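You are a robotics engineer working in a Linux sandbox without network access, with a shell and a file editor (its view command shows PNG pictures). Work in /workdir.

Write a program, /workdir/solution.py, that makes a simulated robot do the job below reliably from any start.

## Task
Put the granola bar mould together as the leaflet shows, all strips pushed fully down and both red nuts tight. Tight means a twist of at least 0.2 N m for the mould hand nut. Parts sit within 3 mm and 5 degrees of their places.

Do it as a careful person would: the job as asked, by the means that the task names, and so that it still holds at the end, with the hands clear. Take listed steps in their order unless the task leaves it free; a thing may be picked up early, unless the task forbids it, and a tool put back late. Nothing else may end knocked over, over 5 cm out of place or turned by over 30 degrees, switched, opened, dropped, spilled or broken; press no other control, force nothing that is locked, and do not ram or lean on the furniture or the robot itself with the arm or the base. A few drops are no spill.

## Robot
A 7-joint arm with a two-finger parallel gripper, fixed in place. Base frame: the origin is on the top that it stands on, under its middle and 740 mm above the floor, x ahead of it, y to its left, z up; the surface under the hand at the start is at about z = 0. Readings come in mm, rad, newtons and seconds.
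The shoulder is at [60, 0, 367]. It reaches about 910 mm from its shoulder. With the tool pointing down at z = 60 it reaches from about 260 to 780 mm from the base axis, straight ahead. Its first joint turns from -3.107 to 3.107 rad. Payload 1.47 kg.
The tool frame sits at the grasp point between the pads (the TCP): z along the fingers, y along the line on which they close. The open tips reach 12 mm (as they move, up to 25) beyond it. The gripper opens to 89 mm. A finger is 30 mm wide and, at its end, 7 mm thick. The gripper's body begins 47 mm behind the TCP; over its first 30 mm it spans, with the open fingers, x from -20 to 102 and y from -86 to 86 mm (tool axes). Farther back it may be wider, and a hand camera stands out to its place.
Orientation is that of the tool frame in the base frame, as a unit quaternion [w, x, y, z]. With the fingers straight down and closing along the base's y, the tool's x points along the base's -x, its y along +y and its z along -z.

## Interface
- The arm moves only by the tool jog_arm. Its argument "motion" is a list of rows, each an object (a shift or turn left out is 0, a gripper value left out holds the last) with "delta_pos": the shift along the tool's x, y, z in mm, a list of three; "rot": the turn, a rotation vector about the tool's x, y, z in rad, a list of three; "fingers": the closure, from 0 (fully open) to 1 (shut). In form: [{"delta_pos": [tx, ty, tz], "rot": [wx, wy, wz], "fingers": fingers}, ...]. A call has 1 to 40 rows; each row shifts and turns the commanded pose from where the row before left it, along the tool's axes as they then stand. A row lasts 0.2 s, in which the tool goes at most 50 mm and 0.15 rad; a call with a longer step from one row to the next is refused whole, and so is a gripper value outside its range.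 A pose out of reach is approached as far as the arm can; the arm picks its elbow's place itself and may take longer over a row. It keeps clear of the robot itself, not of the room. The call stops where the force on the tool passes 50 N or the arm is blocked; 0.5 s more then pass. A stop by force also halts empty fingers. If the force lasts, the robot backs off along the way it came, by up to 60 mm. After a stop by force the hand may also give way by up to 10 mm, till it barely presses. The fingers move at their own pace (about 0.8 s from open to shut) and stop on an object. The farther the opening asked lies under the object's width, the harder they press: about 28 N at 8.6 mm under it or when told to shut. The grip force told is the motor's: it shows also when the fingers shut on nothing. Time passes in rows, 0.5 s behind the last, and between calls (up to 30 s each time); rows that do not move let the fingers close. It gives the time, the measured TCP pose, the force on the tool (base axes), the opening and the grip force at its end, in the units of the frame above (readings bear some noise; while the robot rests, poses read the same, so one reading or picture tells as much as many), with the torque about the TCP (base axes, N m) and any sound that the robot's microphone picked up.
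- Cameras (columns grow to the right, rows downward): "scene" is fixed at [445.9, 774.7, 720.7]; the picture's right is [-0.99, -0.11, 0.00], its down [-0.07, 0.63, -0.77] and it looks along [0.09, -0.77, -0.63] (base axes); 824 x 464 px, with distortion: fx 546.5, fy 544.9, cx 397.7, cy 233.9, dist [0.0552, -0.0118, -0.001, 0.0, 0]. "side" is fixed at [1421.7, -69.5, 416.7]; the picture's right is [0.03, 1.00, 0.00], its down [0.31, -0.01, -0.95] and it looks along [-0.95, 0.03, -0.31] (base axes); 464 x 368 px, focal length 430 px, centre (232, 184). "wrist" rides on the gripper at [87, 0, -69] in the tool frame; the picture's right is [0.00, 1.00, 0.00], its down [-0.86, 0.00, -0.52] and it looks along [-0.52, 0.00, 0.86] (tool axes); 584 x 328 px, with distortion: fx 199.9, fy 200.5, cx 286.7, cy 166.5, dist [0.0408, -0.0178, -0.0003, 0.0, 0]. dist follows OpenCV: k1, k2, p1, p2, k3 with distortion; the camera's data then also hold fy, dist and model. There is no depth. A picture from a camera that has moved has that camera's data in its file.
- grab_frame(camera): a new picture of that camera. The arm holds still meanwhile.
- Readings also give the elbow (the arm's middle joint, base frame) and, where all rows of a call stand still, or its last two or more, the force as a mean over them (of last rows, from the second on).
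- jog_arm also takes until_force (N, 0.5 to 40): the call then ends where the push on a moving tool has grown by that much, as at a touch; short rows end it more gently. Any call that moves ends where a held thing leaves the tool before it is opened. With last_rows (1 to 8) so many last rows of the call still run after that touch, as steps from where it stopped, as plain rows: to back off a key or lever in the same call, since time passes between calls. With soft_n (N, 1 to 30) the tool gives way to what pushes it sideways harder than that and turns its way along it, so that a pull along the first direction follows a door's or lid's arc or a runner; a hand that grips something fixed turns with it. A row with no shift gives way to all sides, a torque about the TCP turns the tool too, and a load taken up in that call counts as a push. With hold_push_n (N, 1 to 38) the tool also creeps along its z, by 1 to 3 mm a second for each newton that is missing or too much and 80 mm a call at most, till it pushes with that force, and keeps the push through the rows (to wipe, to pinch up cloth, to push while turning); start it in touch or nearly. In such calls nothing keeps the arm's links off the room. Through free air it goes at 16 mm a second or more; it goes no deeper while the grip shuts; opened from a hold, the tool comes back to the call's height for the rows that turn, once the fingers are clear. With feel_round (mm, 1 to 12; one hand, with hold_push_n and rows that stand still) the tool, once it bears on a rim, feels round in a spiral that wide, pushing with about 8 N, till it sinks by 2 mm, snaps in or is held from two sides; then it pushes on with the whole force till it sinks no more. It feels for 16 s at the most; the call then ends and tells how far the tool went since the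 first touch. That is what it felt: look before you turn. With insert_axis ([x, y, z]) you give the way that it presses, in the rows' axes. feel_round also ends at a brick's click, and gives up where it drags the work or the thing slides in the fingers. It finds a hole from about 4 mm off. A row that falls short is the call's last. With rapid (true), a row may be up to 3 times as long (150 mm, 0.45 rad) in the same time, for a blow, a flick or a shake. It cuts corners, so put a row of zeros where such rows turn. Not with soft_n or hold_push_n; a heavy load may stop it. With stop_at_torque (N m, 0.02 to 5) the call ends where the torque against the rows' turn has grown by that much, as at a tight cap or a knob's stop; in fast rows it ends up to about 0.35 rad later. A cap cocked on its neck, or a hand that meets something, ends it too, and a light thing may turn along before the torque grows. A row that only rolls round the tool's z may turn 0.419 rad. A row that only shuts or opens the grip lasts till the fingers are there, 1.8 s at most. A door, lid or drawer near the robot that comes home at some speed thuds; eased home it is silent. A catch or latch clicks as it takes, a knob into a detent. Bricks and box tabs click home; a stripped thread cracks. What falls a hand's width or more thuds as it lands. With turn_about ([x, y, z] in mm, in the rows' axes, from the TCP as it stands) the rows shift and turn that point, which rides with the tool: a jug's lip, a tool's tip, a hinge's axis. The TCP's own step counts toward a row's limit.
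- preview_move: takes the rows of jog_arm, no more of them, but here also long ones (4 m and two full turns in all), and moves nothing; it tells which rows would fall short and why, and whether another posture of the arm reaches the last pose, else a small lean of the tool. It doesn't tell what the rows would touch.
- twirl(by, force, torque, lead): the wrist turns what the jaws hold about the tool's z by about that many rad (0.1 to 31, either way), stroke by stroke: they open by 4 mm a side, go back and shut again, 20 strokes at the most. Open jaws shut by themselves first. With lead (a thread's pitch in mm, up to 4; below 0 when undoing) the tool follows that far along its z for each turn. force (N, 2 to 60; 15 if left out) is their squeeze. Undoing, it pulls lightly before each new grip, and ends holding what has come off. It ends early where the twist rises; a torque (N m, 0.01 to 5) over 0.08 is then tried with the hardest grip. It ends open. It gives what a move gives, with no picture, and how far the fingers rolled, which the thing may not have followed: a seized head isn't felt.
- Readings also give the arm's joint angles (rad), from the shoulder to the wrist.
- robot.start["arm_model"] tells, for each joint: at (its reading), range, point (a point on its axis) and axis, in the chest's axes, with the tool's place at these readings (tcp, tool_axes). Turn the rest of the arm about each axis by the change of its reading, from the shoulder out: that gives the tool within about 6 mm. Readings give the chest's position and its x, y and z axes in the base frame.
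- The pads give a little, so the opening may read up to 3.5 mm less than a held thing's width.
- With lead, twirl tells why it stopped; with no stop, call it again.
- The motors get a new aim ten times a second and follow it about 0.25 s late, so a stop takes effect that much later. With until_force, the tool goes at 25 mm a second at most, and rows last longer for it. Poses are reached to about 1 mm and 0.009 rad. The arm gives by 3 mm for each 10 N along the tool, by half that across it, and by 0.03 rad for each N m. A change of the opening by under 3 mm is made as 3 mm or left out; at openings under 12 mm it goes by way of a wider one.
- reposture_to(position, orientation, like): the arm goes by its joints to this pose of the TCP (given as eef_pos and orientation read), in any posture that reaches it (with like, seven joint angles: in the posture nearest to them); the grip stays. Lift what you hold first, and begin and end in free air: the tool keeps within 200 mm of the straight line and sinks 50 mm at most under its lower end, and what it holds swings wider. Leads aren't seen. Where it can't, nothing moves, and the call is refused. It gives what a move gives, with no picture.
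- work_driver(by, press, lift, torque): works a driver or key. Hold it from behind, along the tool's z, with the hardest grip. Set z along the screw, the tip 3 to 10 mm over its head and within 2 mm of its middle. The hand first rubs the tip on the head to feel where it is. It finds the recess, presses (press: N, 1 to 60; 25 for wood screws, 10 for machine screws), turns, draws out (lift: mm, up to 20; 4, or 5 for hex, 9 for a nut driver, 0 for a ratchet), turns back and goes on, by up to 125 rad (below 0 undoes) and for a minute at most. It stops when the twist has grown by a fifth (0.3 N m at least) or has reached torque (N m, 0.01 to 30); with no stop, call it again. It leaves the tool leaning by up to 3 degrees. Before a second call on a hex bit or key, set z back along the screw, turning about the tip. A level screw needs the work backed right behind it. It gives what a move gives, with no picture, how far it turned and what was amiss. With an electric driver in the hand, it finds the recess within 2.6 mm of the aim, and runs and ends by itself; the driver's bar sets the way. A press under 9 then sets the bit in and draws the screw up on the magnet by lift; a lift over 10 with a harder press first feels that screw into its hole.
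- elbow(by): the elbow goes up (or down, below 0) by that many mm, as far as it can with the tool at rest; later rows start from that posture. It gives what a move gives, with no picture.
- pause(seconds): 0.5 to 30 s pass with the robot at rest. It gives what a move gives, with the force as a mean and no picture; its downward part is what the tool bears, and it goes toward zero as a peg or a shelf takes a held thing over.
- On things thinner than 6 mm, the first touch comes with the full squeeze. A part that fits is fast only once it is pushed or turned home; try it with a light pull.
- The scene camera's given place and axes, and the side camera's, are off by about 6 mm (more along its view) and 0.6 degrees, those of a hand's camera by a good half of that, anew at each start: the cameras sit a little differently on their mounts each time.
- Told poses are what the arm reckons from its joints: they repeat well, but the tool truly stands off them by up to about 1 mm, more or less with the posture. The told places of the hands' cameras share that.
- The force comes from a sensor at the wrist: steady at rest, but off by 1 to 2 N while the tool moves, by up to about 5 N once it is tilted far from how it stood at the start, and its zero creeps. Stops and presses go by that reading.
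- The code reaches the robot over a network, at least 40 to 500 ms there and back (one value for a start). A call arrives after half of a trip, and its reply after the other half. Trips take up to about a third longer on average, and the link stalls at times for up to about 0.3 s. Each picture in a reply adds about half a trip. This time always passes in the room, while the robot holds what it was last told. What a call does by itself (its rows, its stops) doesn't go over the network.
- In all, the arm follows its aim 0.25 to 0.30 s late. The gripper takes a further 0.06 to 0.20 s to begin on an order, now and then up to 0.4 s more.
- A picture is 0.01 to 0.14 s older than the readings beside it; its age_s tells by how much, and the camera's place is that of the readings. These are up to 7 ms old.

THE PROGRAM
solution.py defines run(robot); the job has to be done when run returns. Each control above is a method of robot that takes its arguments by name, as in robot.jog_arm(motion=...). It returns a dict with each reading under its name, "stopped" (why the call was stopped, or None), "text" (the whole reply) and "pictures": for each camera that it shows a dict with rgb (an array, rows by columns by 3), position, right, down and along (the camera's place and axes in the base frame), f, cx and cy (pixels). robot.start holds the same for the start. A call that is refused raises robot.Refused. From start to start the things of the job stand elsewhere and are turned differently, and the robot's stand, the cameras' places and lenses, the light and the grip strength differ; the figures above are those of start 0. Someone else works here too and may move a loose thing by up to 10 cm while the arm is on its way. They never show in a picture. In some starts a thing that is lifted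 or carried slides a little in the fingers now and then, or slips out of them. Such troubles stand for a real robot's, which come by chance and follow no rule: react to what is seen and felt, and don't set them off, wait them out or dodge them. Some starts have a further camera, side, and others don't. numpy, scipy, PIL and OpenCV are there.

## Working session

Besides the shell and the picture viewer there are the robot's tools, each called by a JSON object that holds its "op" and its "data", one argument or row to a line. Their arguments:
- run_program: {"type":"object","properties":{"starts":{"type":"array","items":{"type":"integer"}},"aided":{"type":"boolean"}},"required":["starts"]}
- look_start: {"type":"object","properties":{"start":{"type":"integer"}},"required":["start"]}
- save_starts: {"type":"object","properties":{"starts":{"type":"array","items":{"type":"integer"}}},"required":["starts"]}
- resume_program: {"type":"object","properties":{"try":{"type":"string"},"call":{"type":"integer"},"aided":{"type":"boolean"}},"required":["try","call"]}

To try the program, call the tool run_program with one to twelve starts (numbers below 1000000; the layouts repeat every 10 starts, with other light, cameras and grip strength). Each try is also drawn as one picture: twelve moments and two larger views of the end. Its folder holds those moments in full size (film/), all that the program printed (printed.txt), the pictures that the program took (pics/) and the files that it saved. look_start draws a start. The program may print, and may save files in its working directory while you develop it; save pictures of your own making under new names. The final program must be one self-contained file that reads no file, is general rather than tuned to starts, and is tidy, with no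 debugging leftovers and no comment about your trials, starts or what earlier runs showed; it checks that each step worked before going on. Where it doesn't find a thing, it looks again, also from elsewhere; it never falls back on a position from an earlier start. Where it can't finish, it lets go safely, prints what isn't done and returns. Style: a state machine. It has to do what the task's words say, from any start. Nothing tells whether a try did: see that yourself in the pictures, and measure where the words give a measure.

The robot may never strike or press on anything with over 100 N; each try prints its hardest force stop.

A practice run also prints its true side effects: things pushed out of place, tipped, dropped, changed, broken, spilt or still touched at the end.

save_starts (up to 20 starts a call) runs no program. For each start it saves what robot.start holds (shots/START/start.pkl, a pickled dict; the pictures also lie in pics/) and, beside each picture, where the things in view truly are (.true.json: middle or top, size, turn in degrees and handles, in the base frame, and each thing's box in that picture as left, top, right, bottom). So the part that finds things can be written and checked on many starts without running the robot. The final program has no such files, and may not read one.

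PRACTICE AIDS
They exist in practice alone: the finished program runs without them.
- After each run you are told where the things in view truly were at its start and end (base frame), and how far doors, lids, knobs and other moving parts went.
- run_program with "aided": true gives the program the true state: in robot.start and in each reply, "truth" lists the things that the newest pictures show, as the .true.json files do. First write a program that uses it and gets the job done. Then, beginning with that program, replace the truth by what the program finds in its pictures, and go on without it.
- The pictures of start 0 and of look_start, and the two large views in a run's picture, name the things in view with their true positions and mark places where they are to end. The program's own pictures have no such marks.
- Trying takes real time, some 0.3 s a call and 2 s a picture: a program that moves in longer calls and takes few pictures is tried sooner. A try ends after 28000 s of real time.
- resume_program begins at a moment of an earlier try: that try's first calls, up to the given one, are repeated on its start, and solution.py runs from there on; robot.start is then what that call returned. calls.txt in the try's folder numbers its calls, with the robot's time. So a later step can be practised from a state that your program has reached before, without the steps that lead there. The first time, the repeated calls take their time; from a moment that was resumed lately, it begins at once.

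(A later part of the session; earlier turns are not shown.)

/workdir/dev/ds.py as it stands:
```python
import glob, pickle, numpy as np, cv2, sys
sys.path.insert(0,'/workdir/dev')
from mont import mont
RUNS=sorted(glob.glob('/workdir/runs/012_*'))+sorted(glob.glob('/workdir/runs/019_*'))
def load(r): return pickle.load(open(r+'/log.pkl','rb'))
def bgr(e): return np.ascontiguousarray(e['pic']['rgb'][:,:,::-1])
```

```bash
cd /workdir; head -c 29000 src/e_job.py
```

```text
# ---------------------------------------------------------------- the job

SWEEP = ((0, 500), (35, 400), (-22, 700), (5, 700), (55, 480))   # azimuth, distance
LOOKOUT = 340
LYING = 14          # usual height of a fallen strip
LEAN = 40           # degrees at which a flat strip is laid against the slab
STROKE = 3.2        # rad
FIRM_TWIST = 0.4    # N m; the pads slip on the nut at little more than this
LEAST_TWIST = 0.28  # N m
MAX_SETBACKS = 8    # for one part


class State(Enum):
    SURVEY = auto()
    CALIBRATE = auto()
    SEEK = auto()
    AIM = auto()
    GRASP = auto()
    CARRY = auto()
    SEAT = auto()
    SCREW = auto()
    CHECK = auto()
    RETIGHTEN = auto()
    INSPECT = auto()
    RETRIEVE = auto()
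    LAY_FLAT = auto()
    ERECT = auto()
    STAND_CLEAR = auto()
    PUT_BACK = auto()
    FINISH = auto()
    DONE = auto()


@dataclass
class Hold:
    """Where a part and the hand were when the fingers shut."""
    part_pose: np.ndarray
    place: np.ndarray
    axes: np.ndarray

    def hand_for(self, pose):
        """The hand pose that brings the part to a pose, or to that pose's reverse."""
        heading = azimuth(self.axes[:, 0])
        swing = about_z(outward(heading + pose[3] - self.part_pose[3], pose) - heading)
        return pose[:3] + swing @ (self.place - self.part_pose[:3]), swing @ self.axes


class Assembly:
    def __init__(self, robot):
        self.robot, self.arm = robot, Arm(robot)
        self.eye = None     # the camera's place in the tool's axes
        self.mount = np.zeros(6)
        self.table = 0.0
        self.slab = None
        self.overviews = []
        self.todo, self.placed = list(JOBS), []
        self.last_seen = {}
        self.target = self.lying = self.hold = None
        self.doubt = 0.0    # in the target's height
        self.jaw_offset = 0.0
        self.setbacks = 0
        self.fallen = False
        self.tight = False

    def run(self):
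        state = State.SURVEY
        while state is not State.DONE:
            try:
                state = getattr(self, state.name.lower())()
            except Dropped:
                state = self.after_drop(state)
            except (Setback, self.robot.Refused) as why:
                state = self.after_setback(state, why)

    @property
    def job(self):
        return self.todo[0]

    # ---- troubles

    def after_drop(self, state):
        print(f'{self.job.part.name}: slipped out of the fingers in {state.name}')
        self.fallen = True
        self.last_seen[self.job.part] = self.arm.place.copy()
        self.setbacks += 1
        return State.SEEK if self.setbacks < MAX_SETBACKS else State.FINISH

    def after_setback(self, state, why):
        print(f'{state.name}: {why}')
        self.setbacks += 1
        if state is State.FINISH:
            return State.DONE
        if self.arm.held_width is not None and state is not State.PUT_BACK:
            return State.CARRY if state is State.SEAT and self.setbacks % 2 else State.PUT_BACK
        if self.setbacks >= MAX_SETBACKS:
            return State.FINISH
        if state in (State.SURVEY, State.CALIBRATE):
            return State.SURVEY
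        if state in (State.AIM, State.GRASP, State.RETRIEVE) and self.job.part in STRIPS:
            return State.INSPECT
        return State.SEEK if self.todo else State.RETIGHTEN

    # ---- looking

    def seat_pose(self, job, du=0.0, dv=0.0):
        return vec(*on(self.slab, job.u + du, job.v + dv, job.part.seated - SLAB_TOP),
                   self.slab[3] + 90 * job.part.crosswise)

    def look(self, screens=()):
        view = View(self.robot.grab_frame(camera='wrist')['pictures']['wrist'], self.mount, screens)
        self.eye = (view.place - self.arm.place) @ self.arm.axes
        return view

    def look_from(self, place, axes, screens=()):
        self.arm.travel(place, axes)
        return self.look(screens)

    def overview(self, point, twist=0):
        """A picture from high up, with the point near its middle."""
        self.arm.lift_clear(LOOKOUT - 60)
        distance = float(np.clip(math.hypot(*point[:2]) - 50, 340, 680))
        place = about_z(azimuth(point)) @ vec(distance, 0, LOOKOUT)
        return self.look_from(place, hand_axes(azimuth(point) + twist, 20))

    def sweep(self):
        for heading, distance in SWEEP:
            yield self.overview(about_z(heading) @ vec(distance, 0, 0))

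    def set_slab(self, pose):
        """Of the two headings that fit the slab, keeps the one whose v points towards the robot."""
        self.slab = vec(*pose[:2], self.table + SLAB_TOP, outward(pose[3] - 90, pose) + 90)

    def screens(self):
        """Boxes round the parts in the mould, a little larger than they are."""
        return [(self.seat_pose(job) + vec(0, 0, 1, 0), job.part.face.length + 5, job.part.face.width + 5,
                 30 if job.part.seated < 55 else 10) for job in self.placed]

    def watch_slab(self):
        """Measures the slab's pose anew, and finds it again if it has been moved."""
        for _ in range(3):
            place = at_height(on(self.slab, 0, 12), TRAVEL + 10)
            view = self.look_from(place, hand_axes(self.slab[3] - 90), self.screens())
            match = fit([view], SLAB, self.slab, slack=0.3)
            shift = apart(match.pose, self.slab)
            if match.support[0] > 0.45 and match.support[2:4].max() > 0.5 and shift < 4:
                self.set_slab(match.pose if shift > 1 else (match.pose + self.slab) / 2)
                return
            for twist in (None, 0, 50):
                view = view if twist is None else self.overview(self.slab, twist)
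                found = [fit([view], SLAB, pose, slack=0.3)
                         for pose, _ in view.search(SLAB, self.slab[2], self.slab, 160, count=3, least=0.3)]
                found = [match for match in found if np.sort(match.support)[1] > 0.4]
                if found:
                    self.set_slab(found[0].pose)
                    break
        raise Setback('the slab is not clearly in view')

    def is_placed(self, part, view, pose):
        """Whether a sighting is in line with a part of that kind that is already in the mould."""
        for job in self.placed:
            seat = self.seat_pose(job)
            seen = pose[:3] + (view.place - pose[:3]) * (seat[2] - 6 - pose[2]) / (view.place[2] - pose[2])
            along, across, _ = np.abs((seen - seat[:3]) @ about_z(seat[3]))
            parallel = part.face.disc or abs(wrap(pose[3] - seat[3], 180)) < 10
            if job.part is part and parallel and along < part.face.length / 2 + 5 and across < 16:
                return True
        return False

    def loose(self, part, view, centre, radius):
        """Sightings of loose parts of a kind."""
        heights = [part.stored] + ([part.seated, part.seated + 25] if self.fallen and part not in STRIPS else [])
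        found = []
        for z in heights:
            found += sightings(view, part.face, self.table + z, centre, radius, slack=8 if self.fallen else 1.5)
        return sorted((m for m in found if not self.is_placed(part, view, m.pose)), key=lambda m: -m.score)

    def fallen_strips(self, part, view, centre, radius):
        found = patches(view, part.face.colour, part.size, self.table + LYING, centre, radius)
        return [patch for patch in found if not self.is_placed(part, view, patch.pose)]

    def take_aim(self, pose, doubt=1.5):
        self.target = self.last_seen[self.job.part] = pose
        self.doubt = doubt

    # ---- states

    def survey(self):
        """Looks over the table for the slab and for a first place of each kind of part."""
        arm = self.arm
        arm.lift_clear(LOOKOUT + 40)
        arm.fingers(FULL_OPENING)
        arm.reposture(vec(SWEEP[0][1], 0, LOOKOUT), hand_axes(0))
        parts, slabs, best = {job.part for job in self.todo}, [], {}
        self.overviews = []
        for view in self.sweep():
            self.overviews.append(view)
            slabs += sightings(view, BARE_SLAB, self.table + SLAB_TOP, view.place, 400, slack=5, least=0.35)
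            for part in parts:
                for match in sightings(view, part.face, self.table + part.stored, view.place, 400, slack=5):
                    if part not in best or match.score > best[part].score:
                        best[part] = match
            if slabs and len(best) == len(parts) and len(self.overviews) >= 3:
                break
        if not slabs:
            raise Setback('the slab is not in view')
        self.set_slab(max(slabs, key=lambda match: match.score).pose)
        self.last_seen = {part: match.pose for part, match in best.items()}
        return State.CALIBRATE

    def calibrate(self):
        """Feels the slab's height, then finds its pose and the camera's true mount together."""
        arm = self.arm
        across, radial = self.slab[3] - 90, azimuth(self.slab)
        arm.travel(at_height(on(self.slab, 0, -26), TRAVEL), hand_axes(across))
        top = self.feel_top(self.slab[2], margin=30)
        if top is None or abs(top - SLAB_TOP) > 15:
            raise Setback('the slab is not where it was seen')
        self.table = top - SLAB_TOP
        arm.lift_clear()
        arm.fingers(FULL_OPENING)
        along = outward(self.slab[3], self.slab)
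        views = [self.look_from(at_height(on(self.slab, u, v), z), hand_axes(heading, pitch))
                 for u, v, z, heading, pitch in (
                     (0, 12, 180, across, 0), (150, -30, 250, across, 10), (60, -30, 230, radial + 85, 0),
                     (-150, -30, 250, across, 10), (-60, -30, 230, radial - 95, 0), (-25, 0, 180, along, 0))]
        found = sightings(views[0], BARE_SLAB, top, self.slab, 130, slack=5, least=0.35)
        if not found:
            raise Setback('the slab is not in view')
        match = fit(views, BARE_SLAB, vec(*found[0].pose[:2], top, found[0].pose[3]), slack=0.1,
                    reaches=(8, 6, 4, 3, 2), calibrate=True)
        views += self.overviews if apart(match.pose, self.slab) < 15 else []
        views[0].mount = match.mount
        match = fit(views, BARE_SLAB, match.pose, slack=0.1, reaches=(2.5, 2, 1.5, 1.5), calibrate=True)
        if match.support[4:10].mean() < 0.5:
            raise Setback('the pictures of the slab do not agree')
        self.mount = match.mount
        self.set_slab(match.pose)
        self.setbacks = 0
        return State.SEEK

    def seek(self):
        """Finds a loose part: round its last place, then over the whole table."""
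        part = self.job.part
        self.arm.lift_clear()
        self.arm.fingers(FULL_OPENING)
        if part is PLATE:       # once held, it hides the slab
            self.watch_slab()
        hint = self.last_seen.get(part)
        nearby = (self.overview(hint, twist) for twist in (0, 60, -60) if hint is not None)
        for view in itertools.chain(nearby, self.sweep()):
            found = self.loose(part, view, view.place, 350)
            if found:
                self.take_aim(found[0].pose, 8 if self.fallen else 1.5)
                return State.AIM
            self.fallen = True
            found = self.fallen_strips(part, view, view.place, 420) if part in STRIPS else []
            if found:
                self.take_aim(found[0].pose)
                return State.INSPECT
        self.setbacks += 2
        raise Setback(f'no loose {part.name} is in view')

    def grasp_axes(self, part, pose):
        heading = self.slab[3] - 90 - 45 * (self.setbacks % 4) if part.face.disc else pose[3]
        heading = outward(heading, pose)
        return hand_axes(heading, lean_for(pose[:3] + about_z(heading)[:, 0] * part.offset))

    def aim(self):
        """Measures the part from close by, with the camera over its outer end."""
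        part, pose = self.job.part, self.target
        axes = self.grasp_axes(part, pose)
        end = pose[:3] + about_z(azimuth(axes[:, 0]))[:, 0] * (part.face.length / 2 - 5)
        place = end - axes @ self.eye
        place[2] = TRAVEL if apart(pose, self.slab) < 200 else pose[2] + 80 + part.face.length / 10
        view = self.look_from(place, axes)
        found = sightings(view, part.face, pose[2], pose, 24, self.doubt)
        found = [match for match in found if match.support[2:].max() > 0.6]
        if not found:
            raise Setback(f'the {part.name} is no longer where it was seen')
        self.target = min(found, key=lambda match: apart(match.pose, pose)).pose
        return State.GRASP

    def grasp(self):
        arm, part, pose = self.arm, self.job.part, self.target.copy()
        if abs(pose[2] - self.table - part.stored) < 2.5:
            pose[2] = self.table + part.stored
        axes = self.grasp_axes(part, pose)
        tips = pose[:3] + about_z(azimuth(axes[:, 0]))[:, 0] * part.offset
        tips[2] += 15 * abs(axes[2, 0]) - part.depth
        place, opening = tips - axes[:, 2] * TIP, part.thickness + 16
        arm.fingers(opening)
        arm.move(at_height(place, arm.aim[2]), axes, settle=0)
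        arm.move(place + UP * (part.depth + part.crown + 14), axes)
        if arm.descend(place[2], force=7, step=3):
            if arm.place[2] > place[2] + part.depth + part.crown - 9:
                raise Setback(f'the fingers met something over the {part.name}')
            arm.rise(2.5)
        for _ in range(3):
            arm.fingers(0)
            if arm.width < part.thickness + 3:
                break
            arm.fingers(opening)    # something else is between the pads as well
            arm.rise(2.5)
        held = fit([self.look()], part.face, pose, slack=1, reaches=(5, 3, 2))
        if abs(arm.width - part.thickness) > 3 or not (part.face.disc or held.support[:2].mean() > 0.25):
            arm.fingers(opening)
            raise Setback(f'the fingers did not shut on the {part.name}')
        # The pads have centred and turned the part; along them it is where it was measured.
        side, heading = arm.axes[:, 1], azimuth(arm.axes[:, 0])
        if part in (RAIL, WALL, DIVIDER):
            self.jaw_offset += (np.clip((held.pose[:3] - arm.place) @ side, -1.5, 1.5) - self.jaw_offset) / 2
        pose[:3] += side * (self.jaw_offset - (pose[:3] - arm.place) @ side)
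        pose[3] = held.pose[3] if part is PLATE and abs(wrap(held.pose[3] - heading, 180)) < 3 else heading
        self.hold = Hold(pose, arm.place.copy(), arm.axes.copy())
        arm.held_width = arm.width
        arm.rise(22)
        if math.hypot(*pose[:2]) < 300:     # it may reach under the edge of the robot's stand
            arm.move(arm.aim + about_z(azimuth(pose))[:, 0] * 70, step=20, settle=0)
        return State.CARRY

    def carry(self):
        if self.job.part is not PLATE:
            self.watch_slab()
        return State.SEAT

    def seat(self):
        """Rests the part beside its seat, which levels it and tells its height, then lowers it in."""
        arm, job, part = self.arm, self.job, self.job.part
        place, axes = self.hold.hand_for(self.seat_pose(job, *job.rest))
        level = place[2] + part.entry
        arm.travel(at_height(place, max(TRAVEL, level + 45)), axes)
        if not (arm.descend(level + 20, force=8, step=4.5) or arm.descend(level - 8, force=8)):
            raise Setback(f'the {part.name} found no rest beside its seat')
        if arm.place[2] > level + part.depth + part.crown:
            raise Setback(f'something is in the way of the {part.name}')
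        level = arm.place[2]
        home = level - part.entry
        for du, dv in ((0, 0), (1.5, 1.5), (-1.5, -1.5), (1.5, -1.5), (-1.5, 1.5)):
            arm.rise(4)
            place, axes = self.hold.hand_for(self.seat_pose(job, du, dv))
            arm.move(at_height(place, arm.aim[2]), axes)
            arm.descend(home - 4, force=5)
            if arm.place[2] > home + 1.5:
                arm.push(10, seconds=4)
            if arm.place[2] < home + (6 if part is NUT else 1.5):
                break
        else:
            arm.rise(level + 5 - arm.place[2], step=4)
            raise Setback(f'the {part.name} does not go into its seat')
        if part is NUT:
            return State.SCREW
        arm.fingers(part.thickness + 14)
        return State.CHECK

    def grip_nut(self, stud):
        """Takes a new grip on the nut with the wrist wound back, and gives the twist's zero."""
        arm, heading = self.arm, azimuth(stud) + 92
        arm.fingers(NUT.thickness + 11)
        arm.roll(-math.radians(wrap(heading - azimuth(arm.aim_axes[:, 0]) - 90) + 90), step=0.4)
        arm.move(at_height(stud, self.table + BAR.seated + 4 + TIP), hand_axes(heading), step=12)
        zero = arm.reply['torque'][2]
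        arm.fingers(0)
        if abs(arm.width - NUT.thickness) > 3:
            arm.fingers(NUT.thickness + 14)
            raise Setback('the nut is not on its stud')
        return zero

    def tighten(self, stud):
        """Turns the nut in small steps, after which the hand does not spring back and undo it."""
        arm, zero, twist = self.arm, self.grip_nut(stud), 0.0
        for _ in range(20):
            arm.roll(0.06, step=0.06)
            twist = max(twist, arm.reply['torque'][2] - zero)
            if twist > FIRM_TWIST:
                break
        arm.fingers(NUT.thickness + 14)
        print(f'nut turned with {twist:.2f} N m')
        return twist > LEAST_TWIST

    def run_down(self, stud):
        for _ in range(20):
            self.grip_nut(stud)
            stopped = self.arm.roll(STROKE, step=0.3, lead=THREAD_PITCH, stop_at_torque=0.25)
            if stopped and self.tighten(stud):
                return
        self.arm.fingers(NUT.thickness + 14)
        raise Setback('the nut does not come tight')

    def screw(self):
        self.run_down(self.seat_pose(self.job))
        return State.CHECK

    def retighten(self):
        """Goes over the first nut again, now that the second has drawn the bar down."""
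        self.watch_slab()
        stud = self.seat_pose(self.placed[-2])
        self.arm.travel(at_height(stud, TRAVEL), hand_axes(azimuth(stud)))
        if not self.tighten(stud):
            self.run_down(stud)
        self.tight = True
        return State.FINISH

    def feel_top(self, expected, margin=10):
        """Presses with shut fingers on what is under the hand and gives its height."""
        arm = self.arm
        arm.move(at_height(arm.aim, expected + TIP + margin), step=25)
        arm.fingers(0)
        return arm.place[2] - TIP if arm.descend(expected + TIP - margin / 2 - 3, force=8, step=1) else None

    def check(self):
        """Presses the part down and feels that it lies at its proper height."""
        arm, job, part = self.arm, self.job, self.job.part
        seat = self.seat_pose(job)
        heading = outward(seat[3], seat)
        expected = self.table + (NUT_TIGHT if part is NUT else part.seated + part.crown)
        spot = seat[:3] + about_z(heading)[:, 0] * min(part.offset, 0)
        arm.move(at_height(arm.aim, expected + TIP + 25), step=15, settle=0)
        arm.move(at_height(spot, arm.aim[2]), hand_axes(heading), settle=0)
        top = self.feel_top(expected, margin=14)
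        if top is not None and top > expected + 2:
            arm.push(18, seconds=3)
            top = arm.place[2] - TIP
        arm.rise(10)
        if top is None or abs(top - expected) > 2.2:
            self.fallen, self.last_seen[part] = True, seat
            raise Setback(f'the {part.name} does not lie at its proper height')
        print(f'{part.name} is in place')
        self.placed.append(self.todo.pop(0))
        self.setbacks, self.fallen = 0, False
        return State.SEEK if self.todo else State.RETIGHTEN

    def beside_slab(self, inward, z):
        """A point by the slab's free long side, clear of the strips that are in the mould."""
        return on(self.slab, np.clip(self.job.u, -50, 50), inward - SLAB.width / 2, z - SLAB_TOP)

    def leaning_hand(self, heading, lean):
        """Axes of the hand with its tips leaning towards that side of the slab."""
        return turn(about_z(self.slab[3])[:, 0] * math.radians(lean)) @ hand_axes(heading)

    def inspect(self):
        """Finds how a strip lies, from its outlines in three pictures."""
        arm, part, pose = self.arm, self.job.part, self.target
        arm.lift_clear()
        arm.fingers(FULL_OPENING)
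        by_slab = apart(pose, self.slab) < 220
        if by_slab:
            self.watch_slab()
        heading = outward(pose[3], pose)
        axes, outlines = hand_axes(heading, 20), []
        for shift in (0, 50, -50):
            place = pose[:3] + about_z(heading) @ vec(15, shift, 0) - axes @ self.eye
            (arm.move if outlines else arm.travel)(at_height(place, 160 if by_slab else 120), axes)
            found = [patch for patch in self.fallen_strips(part, self.look(), pose, 170)
                     if apart(patch.pose, pose) < 50]
            if not found:
                raise Setback(f'the {part.name} is no longer where it was seen')
            outlines.append(min(found, key=lambda patch: apart(patch.pose, pose)))
            pose = outlines[0].pose
        middle, heading, pitch, roll, miss = fit_box(part.size, outlines)
        if miss > 2.5:
            raise Setback(f'the pictures of the {part.name} do not agree')
        self.fallen, self.lying = True, (middle, tilted(heading, pitch, roll))
        self.take_aim(vec(*middle + UP * part.size[1] / 2, heading))
        return State.AIM if abs(roll) > 80 and abs(pitch) < 3 and self.setbacks < 4 else State.RETRIEVE

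    def retrieve(self):
        """Takes a fallen strip, whether the fingers catch it by its edges or by its faces."""
        arm, part, (middle, lie) = self.arm, self.job.part, self.lying
        axes = hand_axes(outward(self.target[3], middle), lean_for(middle))
        section = corners(part.size * vec(0, 1, 1), middle, lie)
        low, high = section[:, 2].min(), section[:, 2].max()
        opening = np.ptp(section @ axes[:, 1]) + 12
        place = at_height(middle, max(low - 3, high - 16) + 15 * abs(axes[2, 0])) - axes[:, 2] * TIP
        arm.fingers(opening)
        arm.move(at_height(place, arm.aim[2]), axes, settle=0)
        arm.move(place + UP * 32, axes)
        if arm.descend(place[2], force=4) or arm.reply['ft_force'][2] > 2:
            arm.rebase()
            arm.rise(1.5)
        at_tips = arm.place[2] < self.table + TIP + 3 and apart(middle, self.beside_slab(-40, 0)) < 50
        arm.fingers(0)
        if not part.thickness - 2 < arm.width < part.size[1] + 2.5:
            arm.fingers(opening)
            raise Setback(f'the fingers did not shut on the {part.name}')
        self.hold, arm.held_width = Hold(self.target, arm.place.copy(), arm.axes.copy()), arm.width
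        arm.rise(22)
        return State.ERECT if at_tips and arm.width > part.size[1] - 2 else State.LAY_FLAT

    def lay_flat(self):
        """Lets the strip sink flat on the table, from where the very tips can take it by its edges."""
        arm, part = self.arm, self.job.part
        heading = outward(self.slab[3], self.slab)
        axes, spot = self.leaning_hand(heading, 25), self.beside_slab(-40, 0)
        arm.travel(spot - axes[:, 2] * TIP + UP * 50, axes)
        arm.descend(spot[2] + TIP - 5, force=4, step=2)
        arm.rise(4)
        arm.fingers(part.size[1] + 8)
        arm.rise(30, step=6)
        self.take_aim(vec(*spot + UP * LYING, heading))
        return State.INSPECT

    def slotted_side(self, part):
        """The sign of the tool's y towards the slots of a strip that is held flat."""
        arm, view, dips = self.arm, self.look(), []
        for side in (1, -1):
            line = np.array([(x, side * (part.size[1] / 2 - 7), TIP + 1 - part.thickness) for x in range(-8, 66)])
            level = view.sample(view.project(arm.place + line @ arm.axes.T)[None])[0] @ vec(*part.face.colour.weights)
            dips.append((np.minimum(level[:-14], level[14:]) - level[7:-7]).max())
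        print('  dips', dips)
        return 1 if dips[0] > dips[1] else -1

    def erect(self):
        """Leans the flat strip on the slab's edge, and pushes its foot in with the lower finger."""
        arm, part = self.arm, self.job.part
        _, breadth, thickness = part.size
        foot = self.slotted_side(part) * (1 if part.crosswise else -1)
        axes = self.leaning_hand(self.slab[3] + (0 if foot > 0 else 180), LEAN)

        def hand_at(inward, z, opening):
            """The TCP's place when the tip of the lower pad is at that point."""
            return self.beside_slab(inward, z) - foot * axes[:, 1] * opening / 2 - axes[:, 2] * TIP

        arm.lift_clear(self.table + 100)
        arm.reach(arm.arc(hand_at(-45, 70, breadth), axes), settle=0)
        arm.move(hand_at(-18.5, 25, breadth), axes, step=15)
        if not arm.descend(hand_at(-18.5, 2, breadth)[2], force=3):
            raise Setback(f'the {part.name} does not touch the slab')
        arm.rise(1)
        arm.fingers(breadth + 6)
        arm.move(hand_at(-14, 6.5, breadth + 6), step=2)
        arm.fingers(breadth - 3)
        arm.move(hand_at(-1.5 - thickness, 6.5, breadth - 3), step=2)
        arm.move(arm.aim - axes[:, 2] * 50, step=10, settle=0)
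        return State.STAND_CLEAR

    def stand_clear(self):
        """Takes the upright strip by what shows over the slab, and stands it where there is room."""
        arm, part = self.arm, self.job.part
        _, breadth, thickness = part.size
        arm.fingers(thickness + 16)
        arm.move(self.beside_slab(-1 - thickness / 2, 65 + TIP), hand_axes(azimuth(arm.aim_axes[:, 0])))
        arm.move(at_height(arm.aim, self.table + breadth + 8 + TIP))
        arm.descend(self.slab[2] + TIP - 3, force=5, step=1)
        arm.rise(1.5)
        arm.fingers(0)
        if abs(arm.width - thickness) > 2:
            arm.fingers(thickness + 16)
            raise Setback(f'the {part.name} has not come upright')
        arm.move(at_height(self.beside_slab(-40, 0), arm.aim[2] + 1), step=5)
        arm.descend(arm.aim[2] - 5, force=3, step=1)
        arm.fingers(thickness + 14)
        self.take_aim(vec(*at_height(arm.place, self.table + breadth), self.slab[3]))
        arm.rise(20, step=5)
        arm.lift_clear()
        arm.fingers(FULL_OPENING)
        return State.AIM

    def put_back(self):
        """Sets the held part down where it was taken from."""
        arm, hold = self.arm, self.hold
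        try:
            arm.travel(hold.place + UP * 70, hold.axes)
            arm.descend(hold.place[2] - 4, force=5)
        finally:
            arm.fingers(self.job.part.thickness + 14)
        return State.SEEK if self.setbacks < MAX_SETBACKS else State.FINISH

    def finish(self):
        if self.todo:
            print('not done:', ', '.join(job.part.name for job in self.todo))
        elif not self.tight:
            print('not done: the last check that both nuts are tight')
        else:
            print('the mould is put together')
        self.arm.fingers(max(self.arm.width + 10, 20))
        self.arm.lift_clear(LOOKOUT - 60)
        return State.DONE


def run(robot):
    Assembly(robot).run()
```

```bash
cd /workdir; tail -c +29001 src/e_job.py; cat dev/wrap.py dev/drop.py dev/d1.py dev/x3.py dev/st.sh
```

```text
# ======== development logging (not part of the final program)
import sys, pickle, time, traceback
np.set_printoptions(precision=2, suppress=True, linewidth=200)
class Spy:
    def __init__(s, robot):
        s._r = robot; s.start = robot.start; s.Refused = robot.Refused; s.log = []; s.n = 0; s.state = ''; s.last = robot.start
    def __getattr__(s, name):
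        def f(**kw):
            s.n += 1
            rep = getattr(s._r, name)(**kw)
            if name == 'grab_frame':
                s.log.append(dict(tag=s.state, n=s.n, cam=kw['camera'], pic=rep['pictures'][kw['camera']], p=np.array(s.last['eef_pos']), q=s.last['orientation'], w=s.last['gripper_width'], truth=rep.get('truth'), mount=s.job.mount))
                print('   %d pic %d' % (s.n, len(s.log) - 1))
            elif 'eef_pos' in rep:
                s.last = rep
                print('   %d %s' % (s.n, name if name != 'jog_arm' else len(kw['motion'])), {k: v for k, v in kw.items() if k in ('until_force', 'hold_push_n', 'stop_at_torque')} or '', rep['eef_pos'], 'F', rep['ft_force'], 'Tz', rep['torque'][2], 'w', rep['gripper_width'], 't', rep['time'], 'J', np.round(np.degrees(rep['joint angles'])).astype(int), (rep['stopped'] or '')[:75], rep.get('heard') or '')
            return rep
        return f
_fit = fit
def fit(views, face, pose, *a, **k):
    m = _fit(views, face, pose, *a, **k)
    if sys._getframe(1).f_code.co_name != 'sightings': print('  fit', sys._getframe(1).f_code.co_name, m.pose, m.support[:6], m.mount * vec(1, 1, 1, 1000, 1000, 1000) if k.get('calibrate') else '')
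    return m
_fit_box = fit_box
def fit_box(size, outlines):
    r = _fit_box(size, outlines); print('  box', r[0], np.array(r[1:]), [round(float(p.sharpness), 2) for p in outlines]); return r
def restore(job, n, mount, slab, table, jaw=0.5):
    job.placed, job.todo = JOBS[:n], JOBS[n:]; job.mount = vec(*mount) / vec(1, 1, 1, 1000, 1000, 1000); job.slab = vec(*slab); job.table = table; job.jaw_offset = jaw; job.eye = vec(87, 0, -69)
def run_from(job, state, stop=lambda job, state: False):
    while state is not State.DONE and not stop(job, state):
        try: state = getattr(job, state.name.lower())()
        except Dropped: state = job.after_drop(state)
        except (Setback, job.robot.Refused) as why: state = job.after_setback(state, why)
def spy_on(cls):
    for st in State:
        if hasattr(cls, st.name.lower()):
            def mk(g, st):
                def h(self):
                    self.robot.state = st.name; print('STATE', st.name, self.todo[0].part.name if self.todo else '', 'call', self.robot.n, self.target if st.name in ('AIM', 'GRASP', 'INSPECT') else (self.slab, 'table %.1f jaw %.2f' % (self.table, self.jaw_offset)) if st.name == 'SEAT' else '')
                    return g(self)
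                return h
            setattr(cls, st.name.lower(), mk(getattr(cls, st.name.lower()), st))
spy_on(Assembly)
def run(robot):
    out = sys.stdout; sys.stdout = open('out.txt', 'w'); spy = Spy(robot)
    try:
        spy.job = Assembly(spy); dev_main(spy.job)
    except Exception: traceback.print_exc(file=sys.stdout)
    finally:
        pickle.dump(spy.log, open('log.pkl', 'wb')); sys.stdout.close(); sys.stdout = out
        L = [l.rstrip() for l in open('out.txt') if not l.startswith((' ', 'STATE')) and 'is in place' not in l]
        print('\n'.join(L[-12:]))
def dev_main(job): job.run()
# practice only: forces drops, to exercise the recovery
def dev_main(job):
    arm = job.arm; rng = np.random.default_rng(int(abs(job.robot.start['eef_pos'][0] * 1000 + job.robot.start['eef_pos'][1] * 10)) + SEED)
    plan = {int(i): float(rng.choice([rng.uniform(15, 60), rng.uniform(60, 140), rng.uniform(140, 400)], p=[.2, .55, .25])) for i in WHICH(rng)}
    print('PLAN', plan); follow = arm.follow; gone = [0.0]
    def dropping(way, settle=0, **options):
        k = len(job.placed)
        if arm.held_width is None: gone[0] = 0.0
        elif k in plan and job.robot.state in ('GRASP', 'CARRY'):
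            for i in range(1, len(way)):
                gone[0] += np.linalg.norm(way[i][0] - way[i - 1][0])
                if gone[0] > plan[k]:
                    del plan[k]; follow(way[:i + 1]); w = arm.held_width; arm.held_width = None
                    arm.roll(rng.uniform(-.08, .08), .1); arm.move(arm.aim, arm.aim_axes @ turn([rng.uniform(-.08, .08), rng.uniform(-.14, .14), 0]), settle=0)
                    arm.fingers(w + 10); print('FORCED DROP', job.job.part.name, arm.place); arm.rise(25); arm.rebase(); raise Dropped()
        return follow(way, settle, **options)
    arm.follow = dropping
    run_from(job, State.SURVEY, lambda job, state: len(job.placed) >= UNTIL)
    if job.todo: arm.lift_clear(280)
SEED = 0; UNTIL = 9
WHICH = lambda rng: [rng.integers(0, 3), rng.integers(3, 5), rng.integers(5, 9)]
def dev_main(job):
    restore(job, 8, (3.51, -0.93, 0.19, -1.37, 1.71, -1.53), (463.33, -75.44, 21.2, 134.9), -0.8)
    job.last_seen[DIVIDER] = vec(726, -252, 33, 132)
    run_from(job, State.SEEK, lambda job, state: len(job.placed) > 8 or job.setbacks > 1)
#!/bin/bash
# st.sh run from to : states, pictures and messages only
grep -v "^   [0-9]* [0-9]* [[{ ]\|^   [0-9]* reposture\|^  fit \(watch\|grasp\|calib\)" /workdir/runs/$1/out.txt | awk '/^   [0-9]+ pic/{printf " p%s", $3; next} /^STATE/{printf "\n%s", $0; next} {printf " | %s", $0}' | sed 's/STATE //; s/(array([^)]*).*jaw[^)]*)//; s/  */ /g; s/np.float64//g' | awk -v a=${2:-1} -v b=${3:-999} 'NR>=a && NR<=b {print NR": "substr($0,1,210)}'
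```

```bash
cd /workdir; cat dev/sh.py dev/lib.py dev/t7.py; dev/st.sh 029_start42; ls runs | tail -8; ls runs/029_start42
```

```text
from lib import *
import glob
r=glob.glob('/workdir/runs/'+sys.argv[1]+'*')[0]; L=load(r); idx=[int(x) for x in sys.argv[2].split(',')]
sc=float(sys.argv[3]) if len(sys.argv)>3 else 1.3; cols=int(sys.argv[4]) if len(sys.argv)>4 else 2
mont([bgr(L[i]) for i in idx],'/workdir/v/a.png',cols,sc,['%d %s'%(i,L[i]['tag']) for i in idx])
import sys,time; sys.path.insert(0,'/workdir/dev')
from ds import *
np.set_printoptions(precision=2, suppress=True, linewidth=200)
for f in ('a_head','b_vision','c_parts','d_arm','e_job'): exec(compile(open('/workdir/src/%s.py'%f).read(),f,'exec'))
def tpose(t,z): return vec(t['centre'][0],t['centre'][1],z,t['yaw'])
def draw(view,ms,sc=2):
    im=cv2.resize(np.ascontiguousarray(view.rgb[:,:,::-1]).astype(np.uint8),None,fx=sc,fy=sc,interpolation=cv2.INTER_CUBIC)
    for face,pose in ms:
        for p in view.project(face.placed(face.points,pose)): cv2.circle(im,tuple(np.round((p+.5)*sc-.5).astype(int).tolist()),1,(255,0,255),-1)
    return im
from lib import *
import glob
r=glob.glob('/workdir/runs/'+sys.argv[1]+'*')[0]; L=load(r)
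part=eval(sys.argv[2]); idx=[int(x) for x in sys.argv[3].split(',')]
for i in idx:
    e=L[i]; v=View(e['pic'], e.get('mount',np.zeros(6)))
    t=time.time(); P=patches(v,part.face.colour,part.size,14,v.place,420)
    print(i,e['tag'],'%.1fs'%(time.time()-t),[(np.round(p.pose[[0,1,3]]).tolist(),round(float(p.sharpness),3)) for p in P])
1:  | PLAN {0: 128.7657174416919, 4: 71.95022387042756, 5: 21.545052120364257}
2: SURVEY long rail call 0 p0 p1 p2
3: CALIBRATE long rail call 9 p3 p4 p5 p6 p7 p8
4: SEEK long rail call 27 p9
5: AIM long rail call 31 [ 608.12 -342.64 39.11 139.59] p10
6: GRASP long rail call 34 [ 608.53 -343.28 39.48 139.56] p11
7: CARRY long rail call 41 | FORCED DROP long rail [ 607.9 -343. 180.3] | long rail: slipped out of the fingers in CARRY
8: SEEK long rail call 46 p12
9: AIM long rail call 50 [ 628.12 -319.91 40.93 139.67] p13
10: GRASP long rail call 53 [ 628.21 -319.94 39.85 139.56] p14
11: CARRY long rail call 60 p15
12: SEAT long rail call 63 
13: CHECK long rail call 70 | long rail is in place
14: SEEK long rail call 76 p16
15: AIM long rail call 81 [ 648.29 -295.59 39.45 139.59] p17
16: GRASP long rail call 84 [ 648.46 -296.38 39.34 139.57] p18
17: CARRY long rail call 91 p19
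18: SEAT long rail call 94 
19: CHECK long rail call 101 | long rail is in place
20: SEEK long rail call 107 p20
21: INSPECT long rail call 112 [ 597.01 -409.16 13.5 132.78] p21 p22 | INSPECT: the long rail is no longer where it was seen
22: SEEK long rail call 118 p23
23: INSPECT long rail call 123 [ 596.39 -411.52 13.5 133.15] p24 p25 | INSPECT: the long rail is no longer where it was seen
24: SEEK long rail call 129 p26
25: INSPECT long rail call 134 [ 596.26 -411.04 13.5 133.15] p27 p28 | INSPECT: the long rail is no longer where it was seen
26: SEEK long rail call 140 p29
27: INSPECT long rail call 145 [ 596.39 -411.24 13.5 133.21] p30 p31 | INSPECT: the long rail is no longer where it was seen
28: SEEK long rail call 151 p32
29: INSPECT long rail call 156 [ 596.25 -411.21 13.5 133.07] p33 p34 | INSPECT: the long rail is no longer where it was seen
30: SEEK long rail call 162 p35
31: INSPECT long rail call 167 [ 596.3 -411.21 13.5 133.26] p36 p37 | INSPECT: the long rail is no longer where it was seen
32: SEEK long rail call 173 p38
33: INSPECT long rail call 178 [ 596.36 -411.33 13.5 132.95] p39 p40 | INSPECT: the long rail is no longer where it was seen
34: SEEK long rail call 184 p41
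35: INSPECT long rail call 189 [ 595.75 -411.35 13.5 133.26] p42 p43 | INSPECT: the long rail is no longer where it was seen
36: FINISH long rail call 195 | not done: long rail, end wall, end wall, divider, divider, divider, divider, pressing plate, clamp bar, nut, nut
025_start26
026_start26
027_start26
028_start23
029_start40
029_start41
029_start42
029_start44
calls.txt
film
film.png
log.pkl
out.txt
pics
printed.txt
solution.py
```

```bash
cd /workdir/dev; python3 sh.py 029_start42 20,21,22,25
```

```text
(no output)
```

View /workdir/v/a.png

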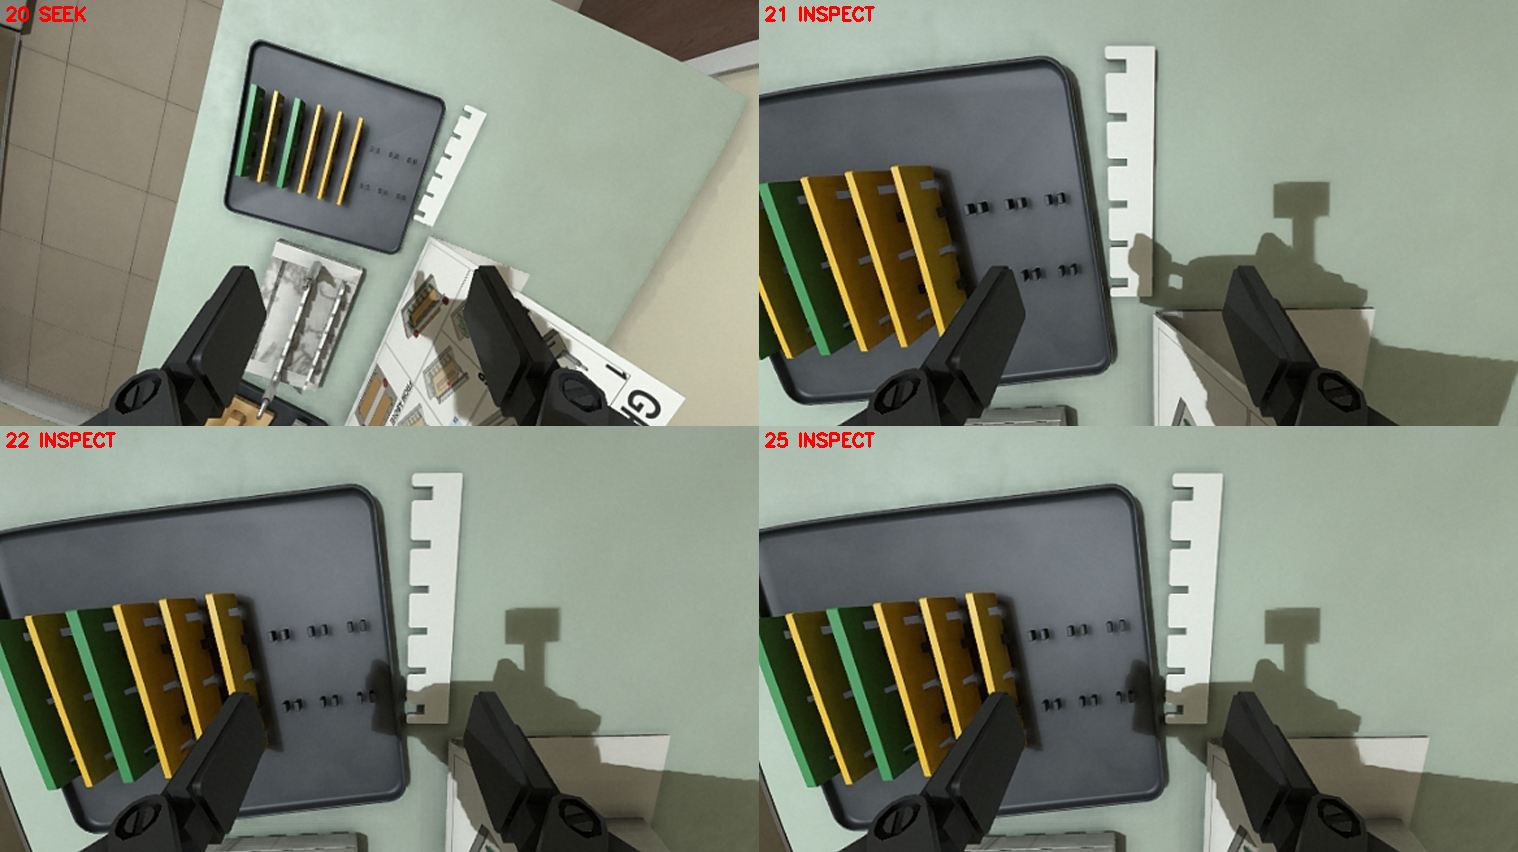

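```bash
cd /workdir; dev/st.sh 029_start44 | sed -n 1,16p; dev/st.sh 029_start40 | cut -c1-170 | sed -n 1,60p; grep -n "^   30[0-9] \|^   31[0-2] " runs/029_start40/out.txt | cut -c1-150
```

```text
1:  | PLAN {1: 129.13110231131571, 4: 186.55792767906877, 5: 87.253205015703}
2: SURVEY long rail call 0 p0 p1 p2
3: CALIBRATE long rail call 9 p3 p4 p5 p6 p7 p8
4: SEEK long rail call 27 p9
5: AIM long rail call 31 [ 651.75 -295.43 38.82 136.77] p10
6: GRASP long rail call 34 [ 651.85 -296.28 39.34 136.69] p11
7: CARRY long rail call 41 p12
8: SEAT long rail call 44 
9: CHECK long rail call 51 | long rail is in place
10: SEEK long rail call 57 p13
11: AIM long rail call 62 [ 609.65 -340.84 39.85 136.72] p14
12: GRASP long rail call 65 [ 609.89 -342. 40.03 136.7 ] p15
13: CARRY long rail call 72 | FORCED DROP long rail [ 609.9 -341.2 180.2] | long rail: slipped out of the fingers in CARRY
14: SEEK long rail call 77 p16
15: AIM long rail call 81 [ 629.99 -317.76 38.1 136.76] p17
16: GRASP long rail call 84 [ 630.52 -319.03 39.11 136.69] p18
1:  | PLAN {2: 58.91850992062933, 3: 138.92212900874395, 7: 84.89215205972295}
2: SURVEY long rail call 0 p0 p1 p2
3: CALIBRATE long rail call 9 p3 p4 p5 p6 p7 p8
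4: SEEK long rail call 27 p9
5: AIM long rail call 31 [ 594.34 -339.01 38.99 132.16] p10
6: GRASP long rail call 34 [ 594.4 -339.83 38.62 132. ] p11
7: CARRY long rail call 41 p12
8: SEAT long rail call 44 
9: CHECK long rail call 51 | long rail is in place
10: SEEK long rail call 57 p13
11: AIM long rail call 63 [ 639.79 -297.19 38.74 132.05] p14
12: GRASP long rail call 66 [ 640.49 -298.19 38.41 132.03] p15
13: CARRY long rail call 73 p16
14: SEAT long rail call 76 
15: CHECK long rail call 83 | long rail is in place
16: SEEK long rail call 89 p17
17: AIM long rail call 94 [ 617.78 -318.57 38.39 132.07] p18
18: GRASP long rail call 97 [ 617.91 -319.3 39.18 132.07] p19
19: CARRY long rail call 104 | FORCED DROP long rail [ 617.8 -319.3 120.6] | long rail: slipped out of the fingers in CARRY
20: SEEK long rail call 109 p20
21: INSPECT long rail call 114 [ 583.58 -327.46 12.8 129.17] p21 p22 | INSPECT: the long rail is no longer where it was seen
22: SEEK long rail call 120 p23
23: INSPECT long rail call 125 [ 583.69 -326.82 12.8 129.14] p24 p25 | INSPECT: the long rail is no longer where it was seen
24: SEEK long rail call 131 p26
25: INSPECT long rail call 136 [ 583.84 -326.98 12.8 129.13] p27 p28 | INSPECT: the long rail is no longer where it was seen
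26: SEEK long rail call 142 p29
27: INSPECT long rail call 147 [ 583.76 -327.12 12.8 129.23] p30 p31 p32 | box [ 582.69 -326.02 13. ] [128.55 -2.74 -12.09 1.18] [0.31, 0.3, 0.34]
28: RETRIEVE long rail call 155 
29: LAY_FLAT long rail call 162 | long rail: slipped out of the fingers in LAY_FLAT
30: SEEK long rail call 164 p33
31: INSPECT long rail call 168 [560.48 19.78 12.8 123.69] p34 p35 p36 p37 | box [560.89 19.99 2.53] [123.18 -0.02 3.35 0.43] [0.14, 0.13, 0.12]
32: RETRIEVE long rail call 180 
33: ERECT long rail call 187 p38 | dips [(189.94638671875), (2.8186523437499886)]
34: STAND_CLEAR long rail call 198 
35: AIM long rail call 210 [542.7 8. 34.8 135.12] p39
36: GRASP long rail call 212 [542.43 8.45 35.07 135.12] p40
37: CARRY long rail call 219 p41
38: SEAT long rail call 222 
39: CHECK long rail call 229 | long rail is in place
40: SEEK end wall call 235 p42
41: AIM end wall call 240 [ 777.62 -172.94 32.58 132.05] p43
42: GRASP end wall call 243 [ 778.28 -173.68 32.75 132.03] p44
43: CARRY end wall call 250 | FORCED DROP end wall [ 736.2 -146. 181.4] | end wall: slipped out of the fingers in CARRY
44: SEEK end wall call 256 p45
45: AIM end wall call 260 [ 732.14 -215.47 28.35 132.15] p46
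46: GRASP end wall call 263 [ 732.18 -214.95 29.78 132.05] p47
47: CARRY end wall call 270 p48
48: SEAT end wall call 273 
49: CHECK end wall call 284 | end wall is in place
50: SEEK end wall call 290 p49
51: INSPECT end wall call 295 [ 755.45 -154.1 12.8 131.63] p50 p51 p52 | box [ 754.87 -156.17 17.51] [131.8 0.25 -7.43 0.35] [0.25, 0.25, 0.23]
52: RETRIEVE end wall call 303 | RETRIEVE: the fingers did not shut on the end wall
53: INSPECT end wall call 310 [ 754.87 -156.17 32.51 131.8 ] p53 p54 p55 | box [ 754.82 -156.17 17.65] [131.99 0.09 -6.65 0.39] [0.26, 0.25, 0.24]
54: RETRIEVE end wall call 319 | RETRIEVE: the fingers did not shut on the end wall
55: INSPECT end wall call 326 [ 754.82 -156.17 32.65 131.99] p56 p57 p58 | box [ 754.75 -156.04 17.76] [131.83 0.11 -6.4 0.44] [0.27, 0.25, 0.23]
56: RETRIEVE end wall call 335 | RETRIEVE: the fingers did not shut on the end wall
57: INSPECT end wall call 342 [ 754.75 -156.04 32.76 131.83] p59 p60 p61 | box [ 754.88 -156.12 16.94] [131.87 0.31 -7.17 0.41] [0.27, 0.25, 0.23]
58: RETRIEVE end wall call 351 | RETRIEVE: the fingers did not shut on the end wall
59: INSPECT end wall call 358 [ 754.88 -156.12 31.94 131.87] p62 p63 p64 | box [ 754.85 -156.07 17.68] [131.84 0.13 -6.19 0.41] [0.26, 0.25, 0.23]
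60: RETRIEVE end wall call 367 | RETRIEVE: the fingers did not shut on the end wall
379:   300 4  [763.7, -90.0, 119.7] F [-0.7, 0.1, 0.4] Tz 0.03 w 88.8 t 509.9 J [  8  54 -17  78  -1  35  49]  
380:   301 pic 51
381:   302 5  [688.4, -156.9, 119.3] F [-0.5, 0.2, 0.0] Tz 0.02 w 88.8 t 511.8 J [  4  43 -18 100  -2  23  43]  
382:   303 pic 52
385:   304 1  [688.4, -156.8, 119.5] F [-0.6, -0.3, 0.1] Tz 0.03 w 42.3 t 513.7 J [  5  43 -18 100  -2  23  43]  
386:   305 2  [751.6, -152.7, 119.4] F [-0.8, -0.3, 0.0] Tz 0.02 w 42.3 t 515.1 J [ -4  57 -11  69   3  47  37]  
387:   306 4  [752.2, -153.1, 68.0] F [-0.8, 0.0, 0.0] Tz 0.02 w 42.3 t 516.6 J [ -4  63 -10  67   3  43  37]  
388:   307 22 {'until_force': 4} [752.4, -152.8, 59.0] F [-0.7, 0.0, 0.8] Tz 0.01 w 42.3 t 519.2 J [ -5  64 -10  66   3  42  37] stopped in row 10: th
389:   308 1  [751.3, -152.7, 60.0] F [-0.6, -0.1, 0.2] Tz 0.02 w 42.3 t 520.1 J [ -4  64 -10  67   3  42  37]  
390:   309 1  [751.4, -152.9, 60.1] F [-0.6, 0.0, 0.4] Tz 0.02 w 0.0 t 521.6 J [ -4  64 -10  67   3  42  37]  
391:   310 1  [751.5, -152.9, 60.2] F [-0.8, 0.2, 0.4] Tz 0.02 w 42.3 t 523.1 J [ -4  64 -10  67   3  42  37]  
394:   311 4  [751.3, -152.4, 181.0] F [-0.6, -0.2, 0.2] Tz 0.03 w 42.3 t 524.8 J [ -4  51 -11  68   3  53  36]  
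395:   312 1  [751.3, -152.6, 179.9] F [-0.7, -0.4, 0.2] Tz 0.02 w 88.8 t 526.2 J [ -4  51 -11  68   3  53  36]  
```

```bash
cd /workdir/dev; python3 sh.py 029_start40 49,50,51,52
```

```text
(no output)
```

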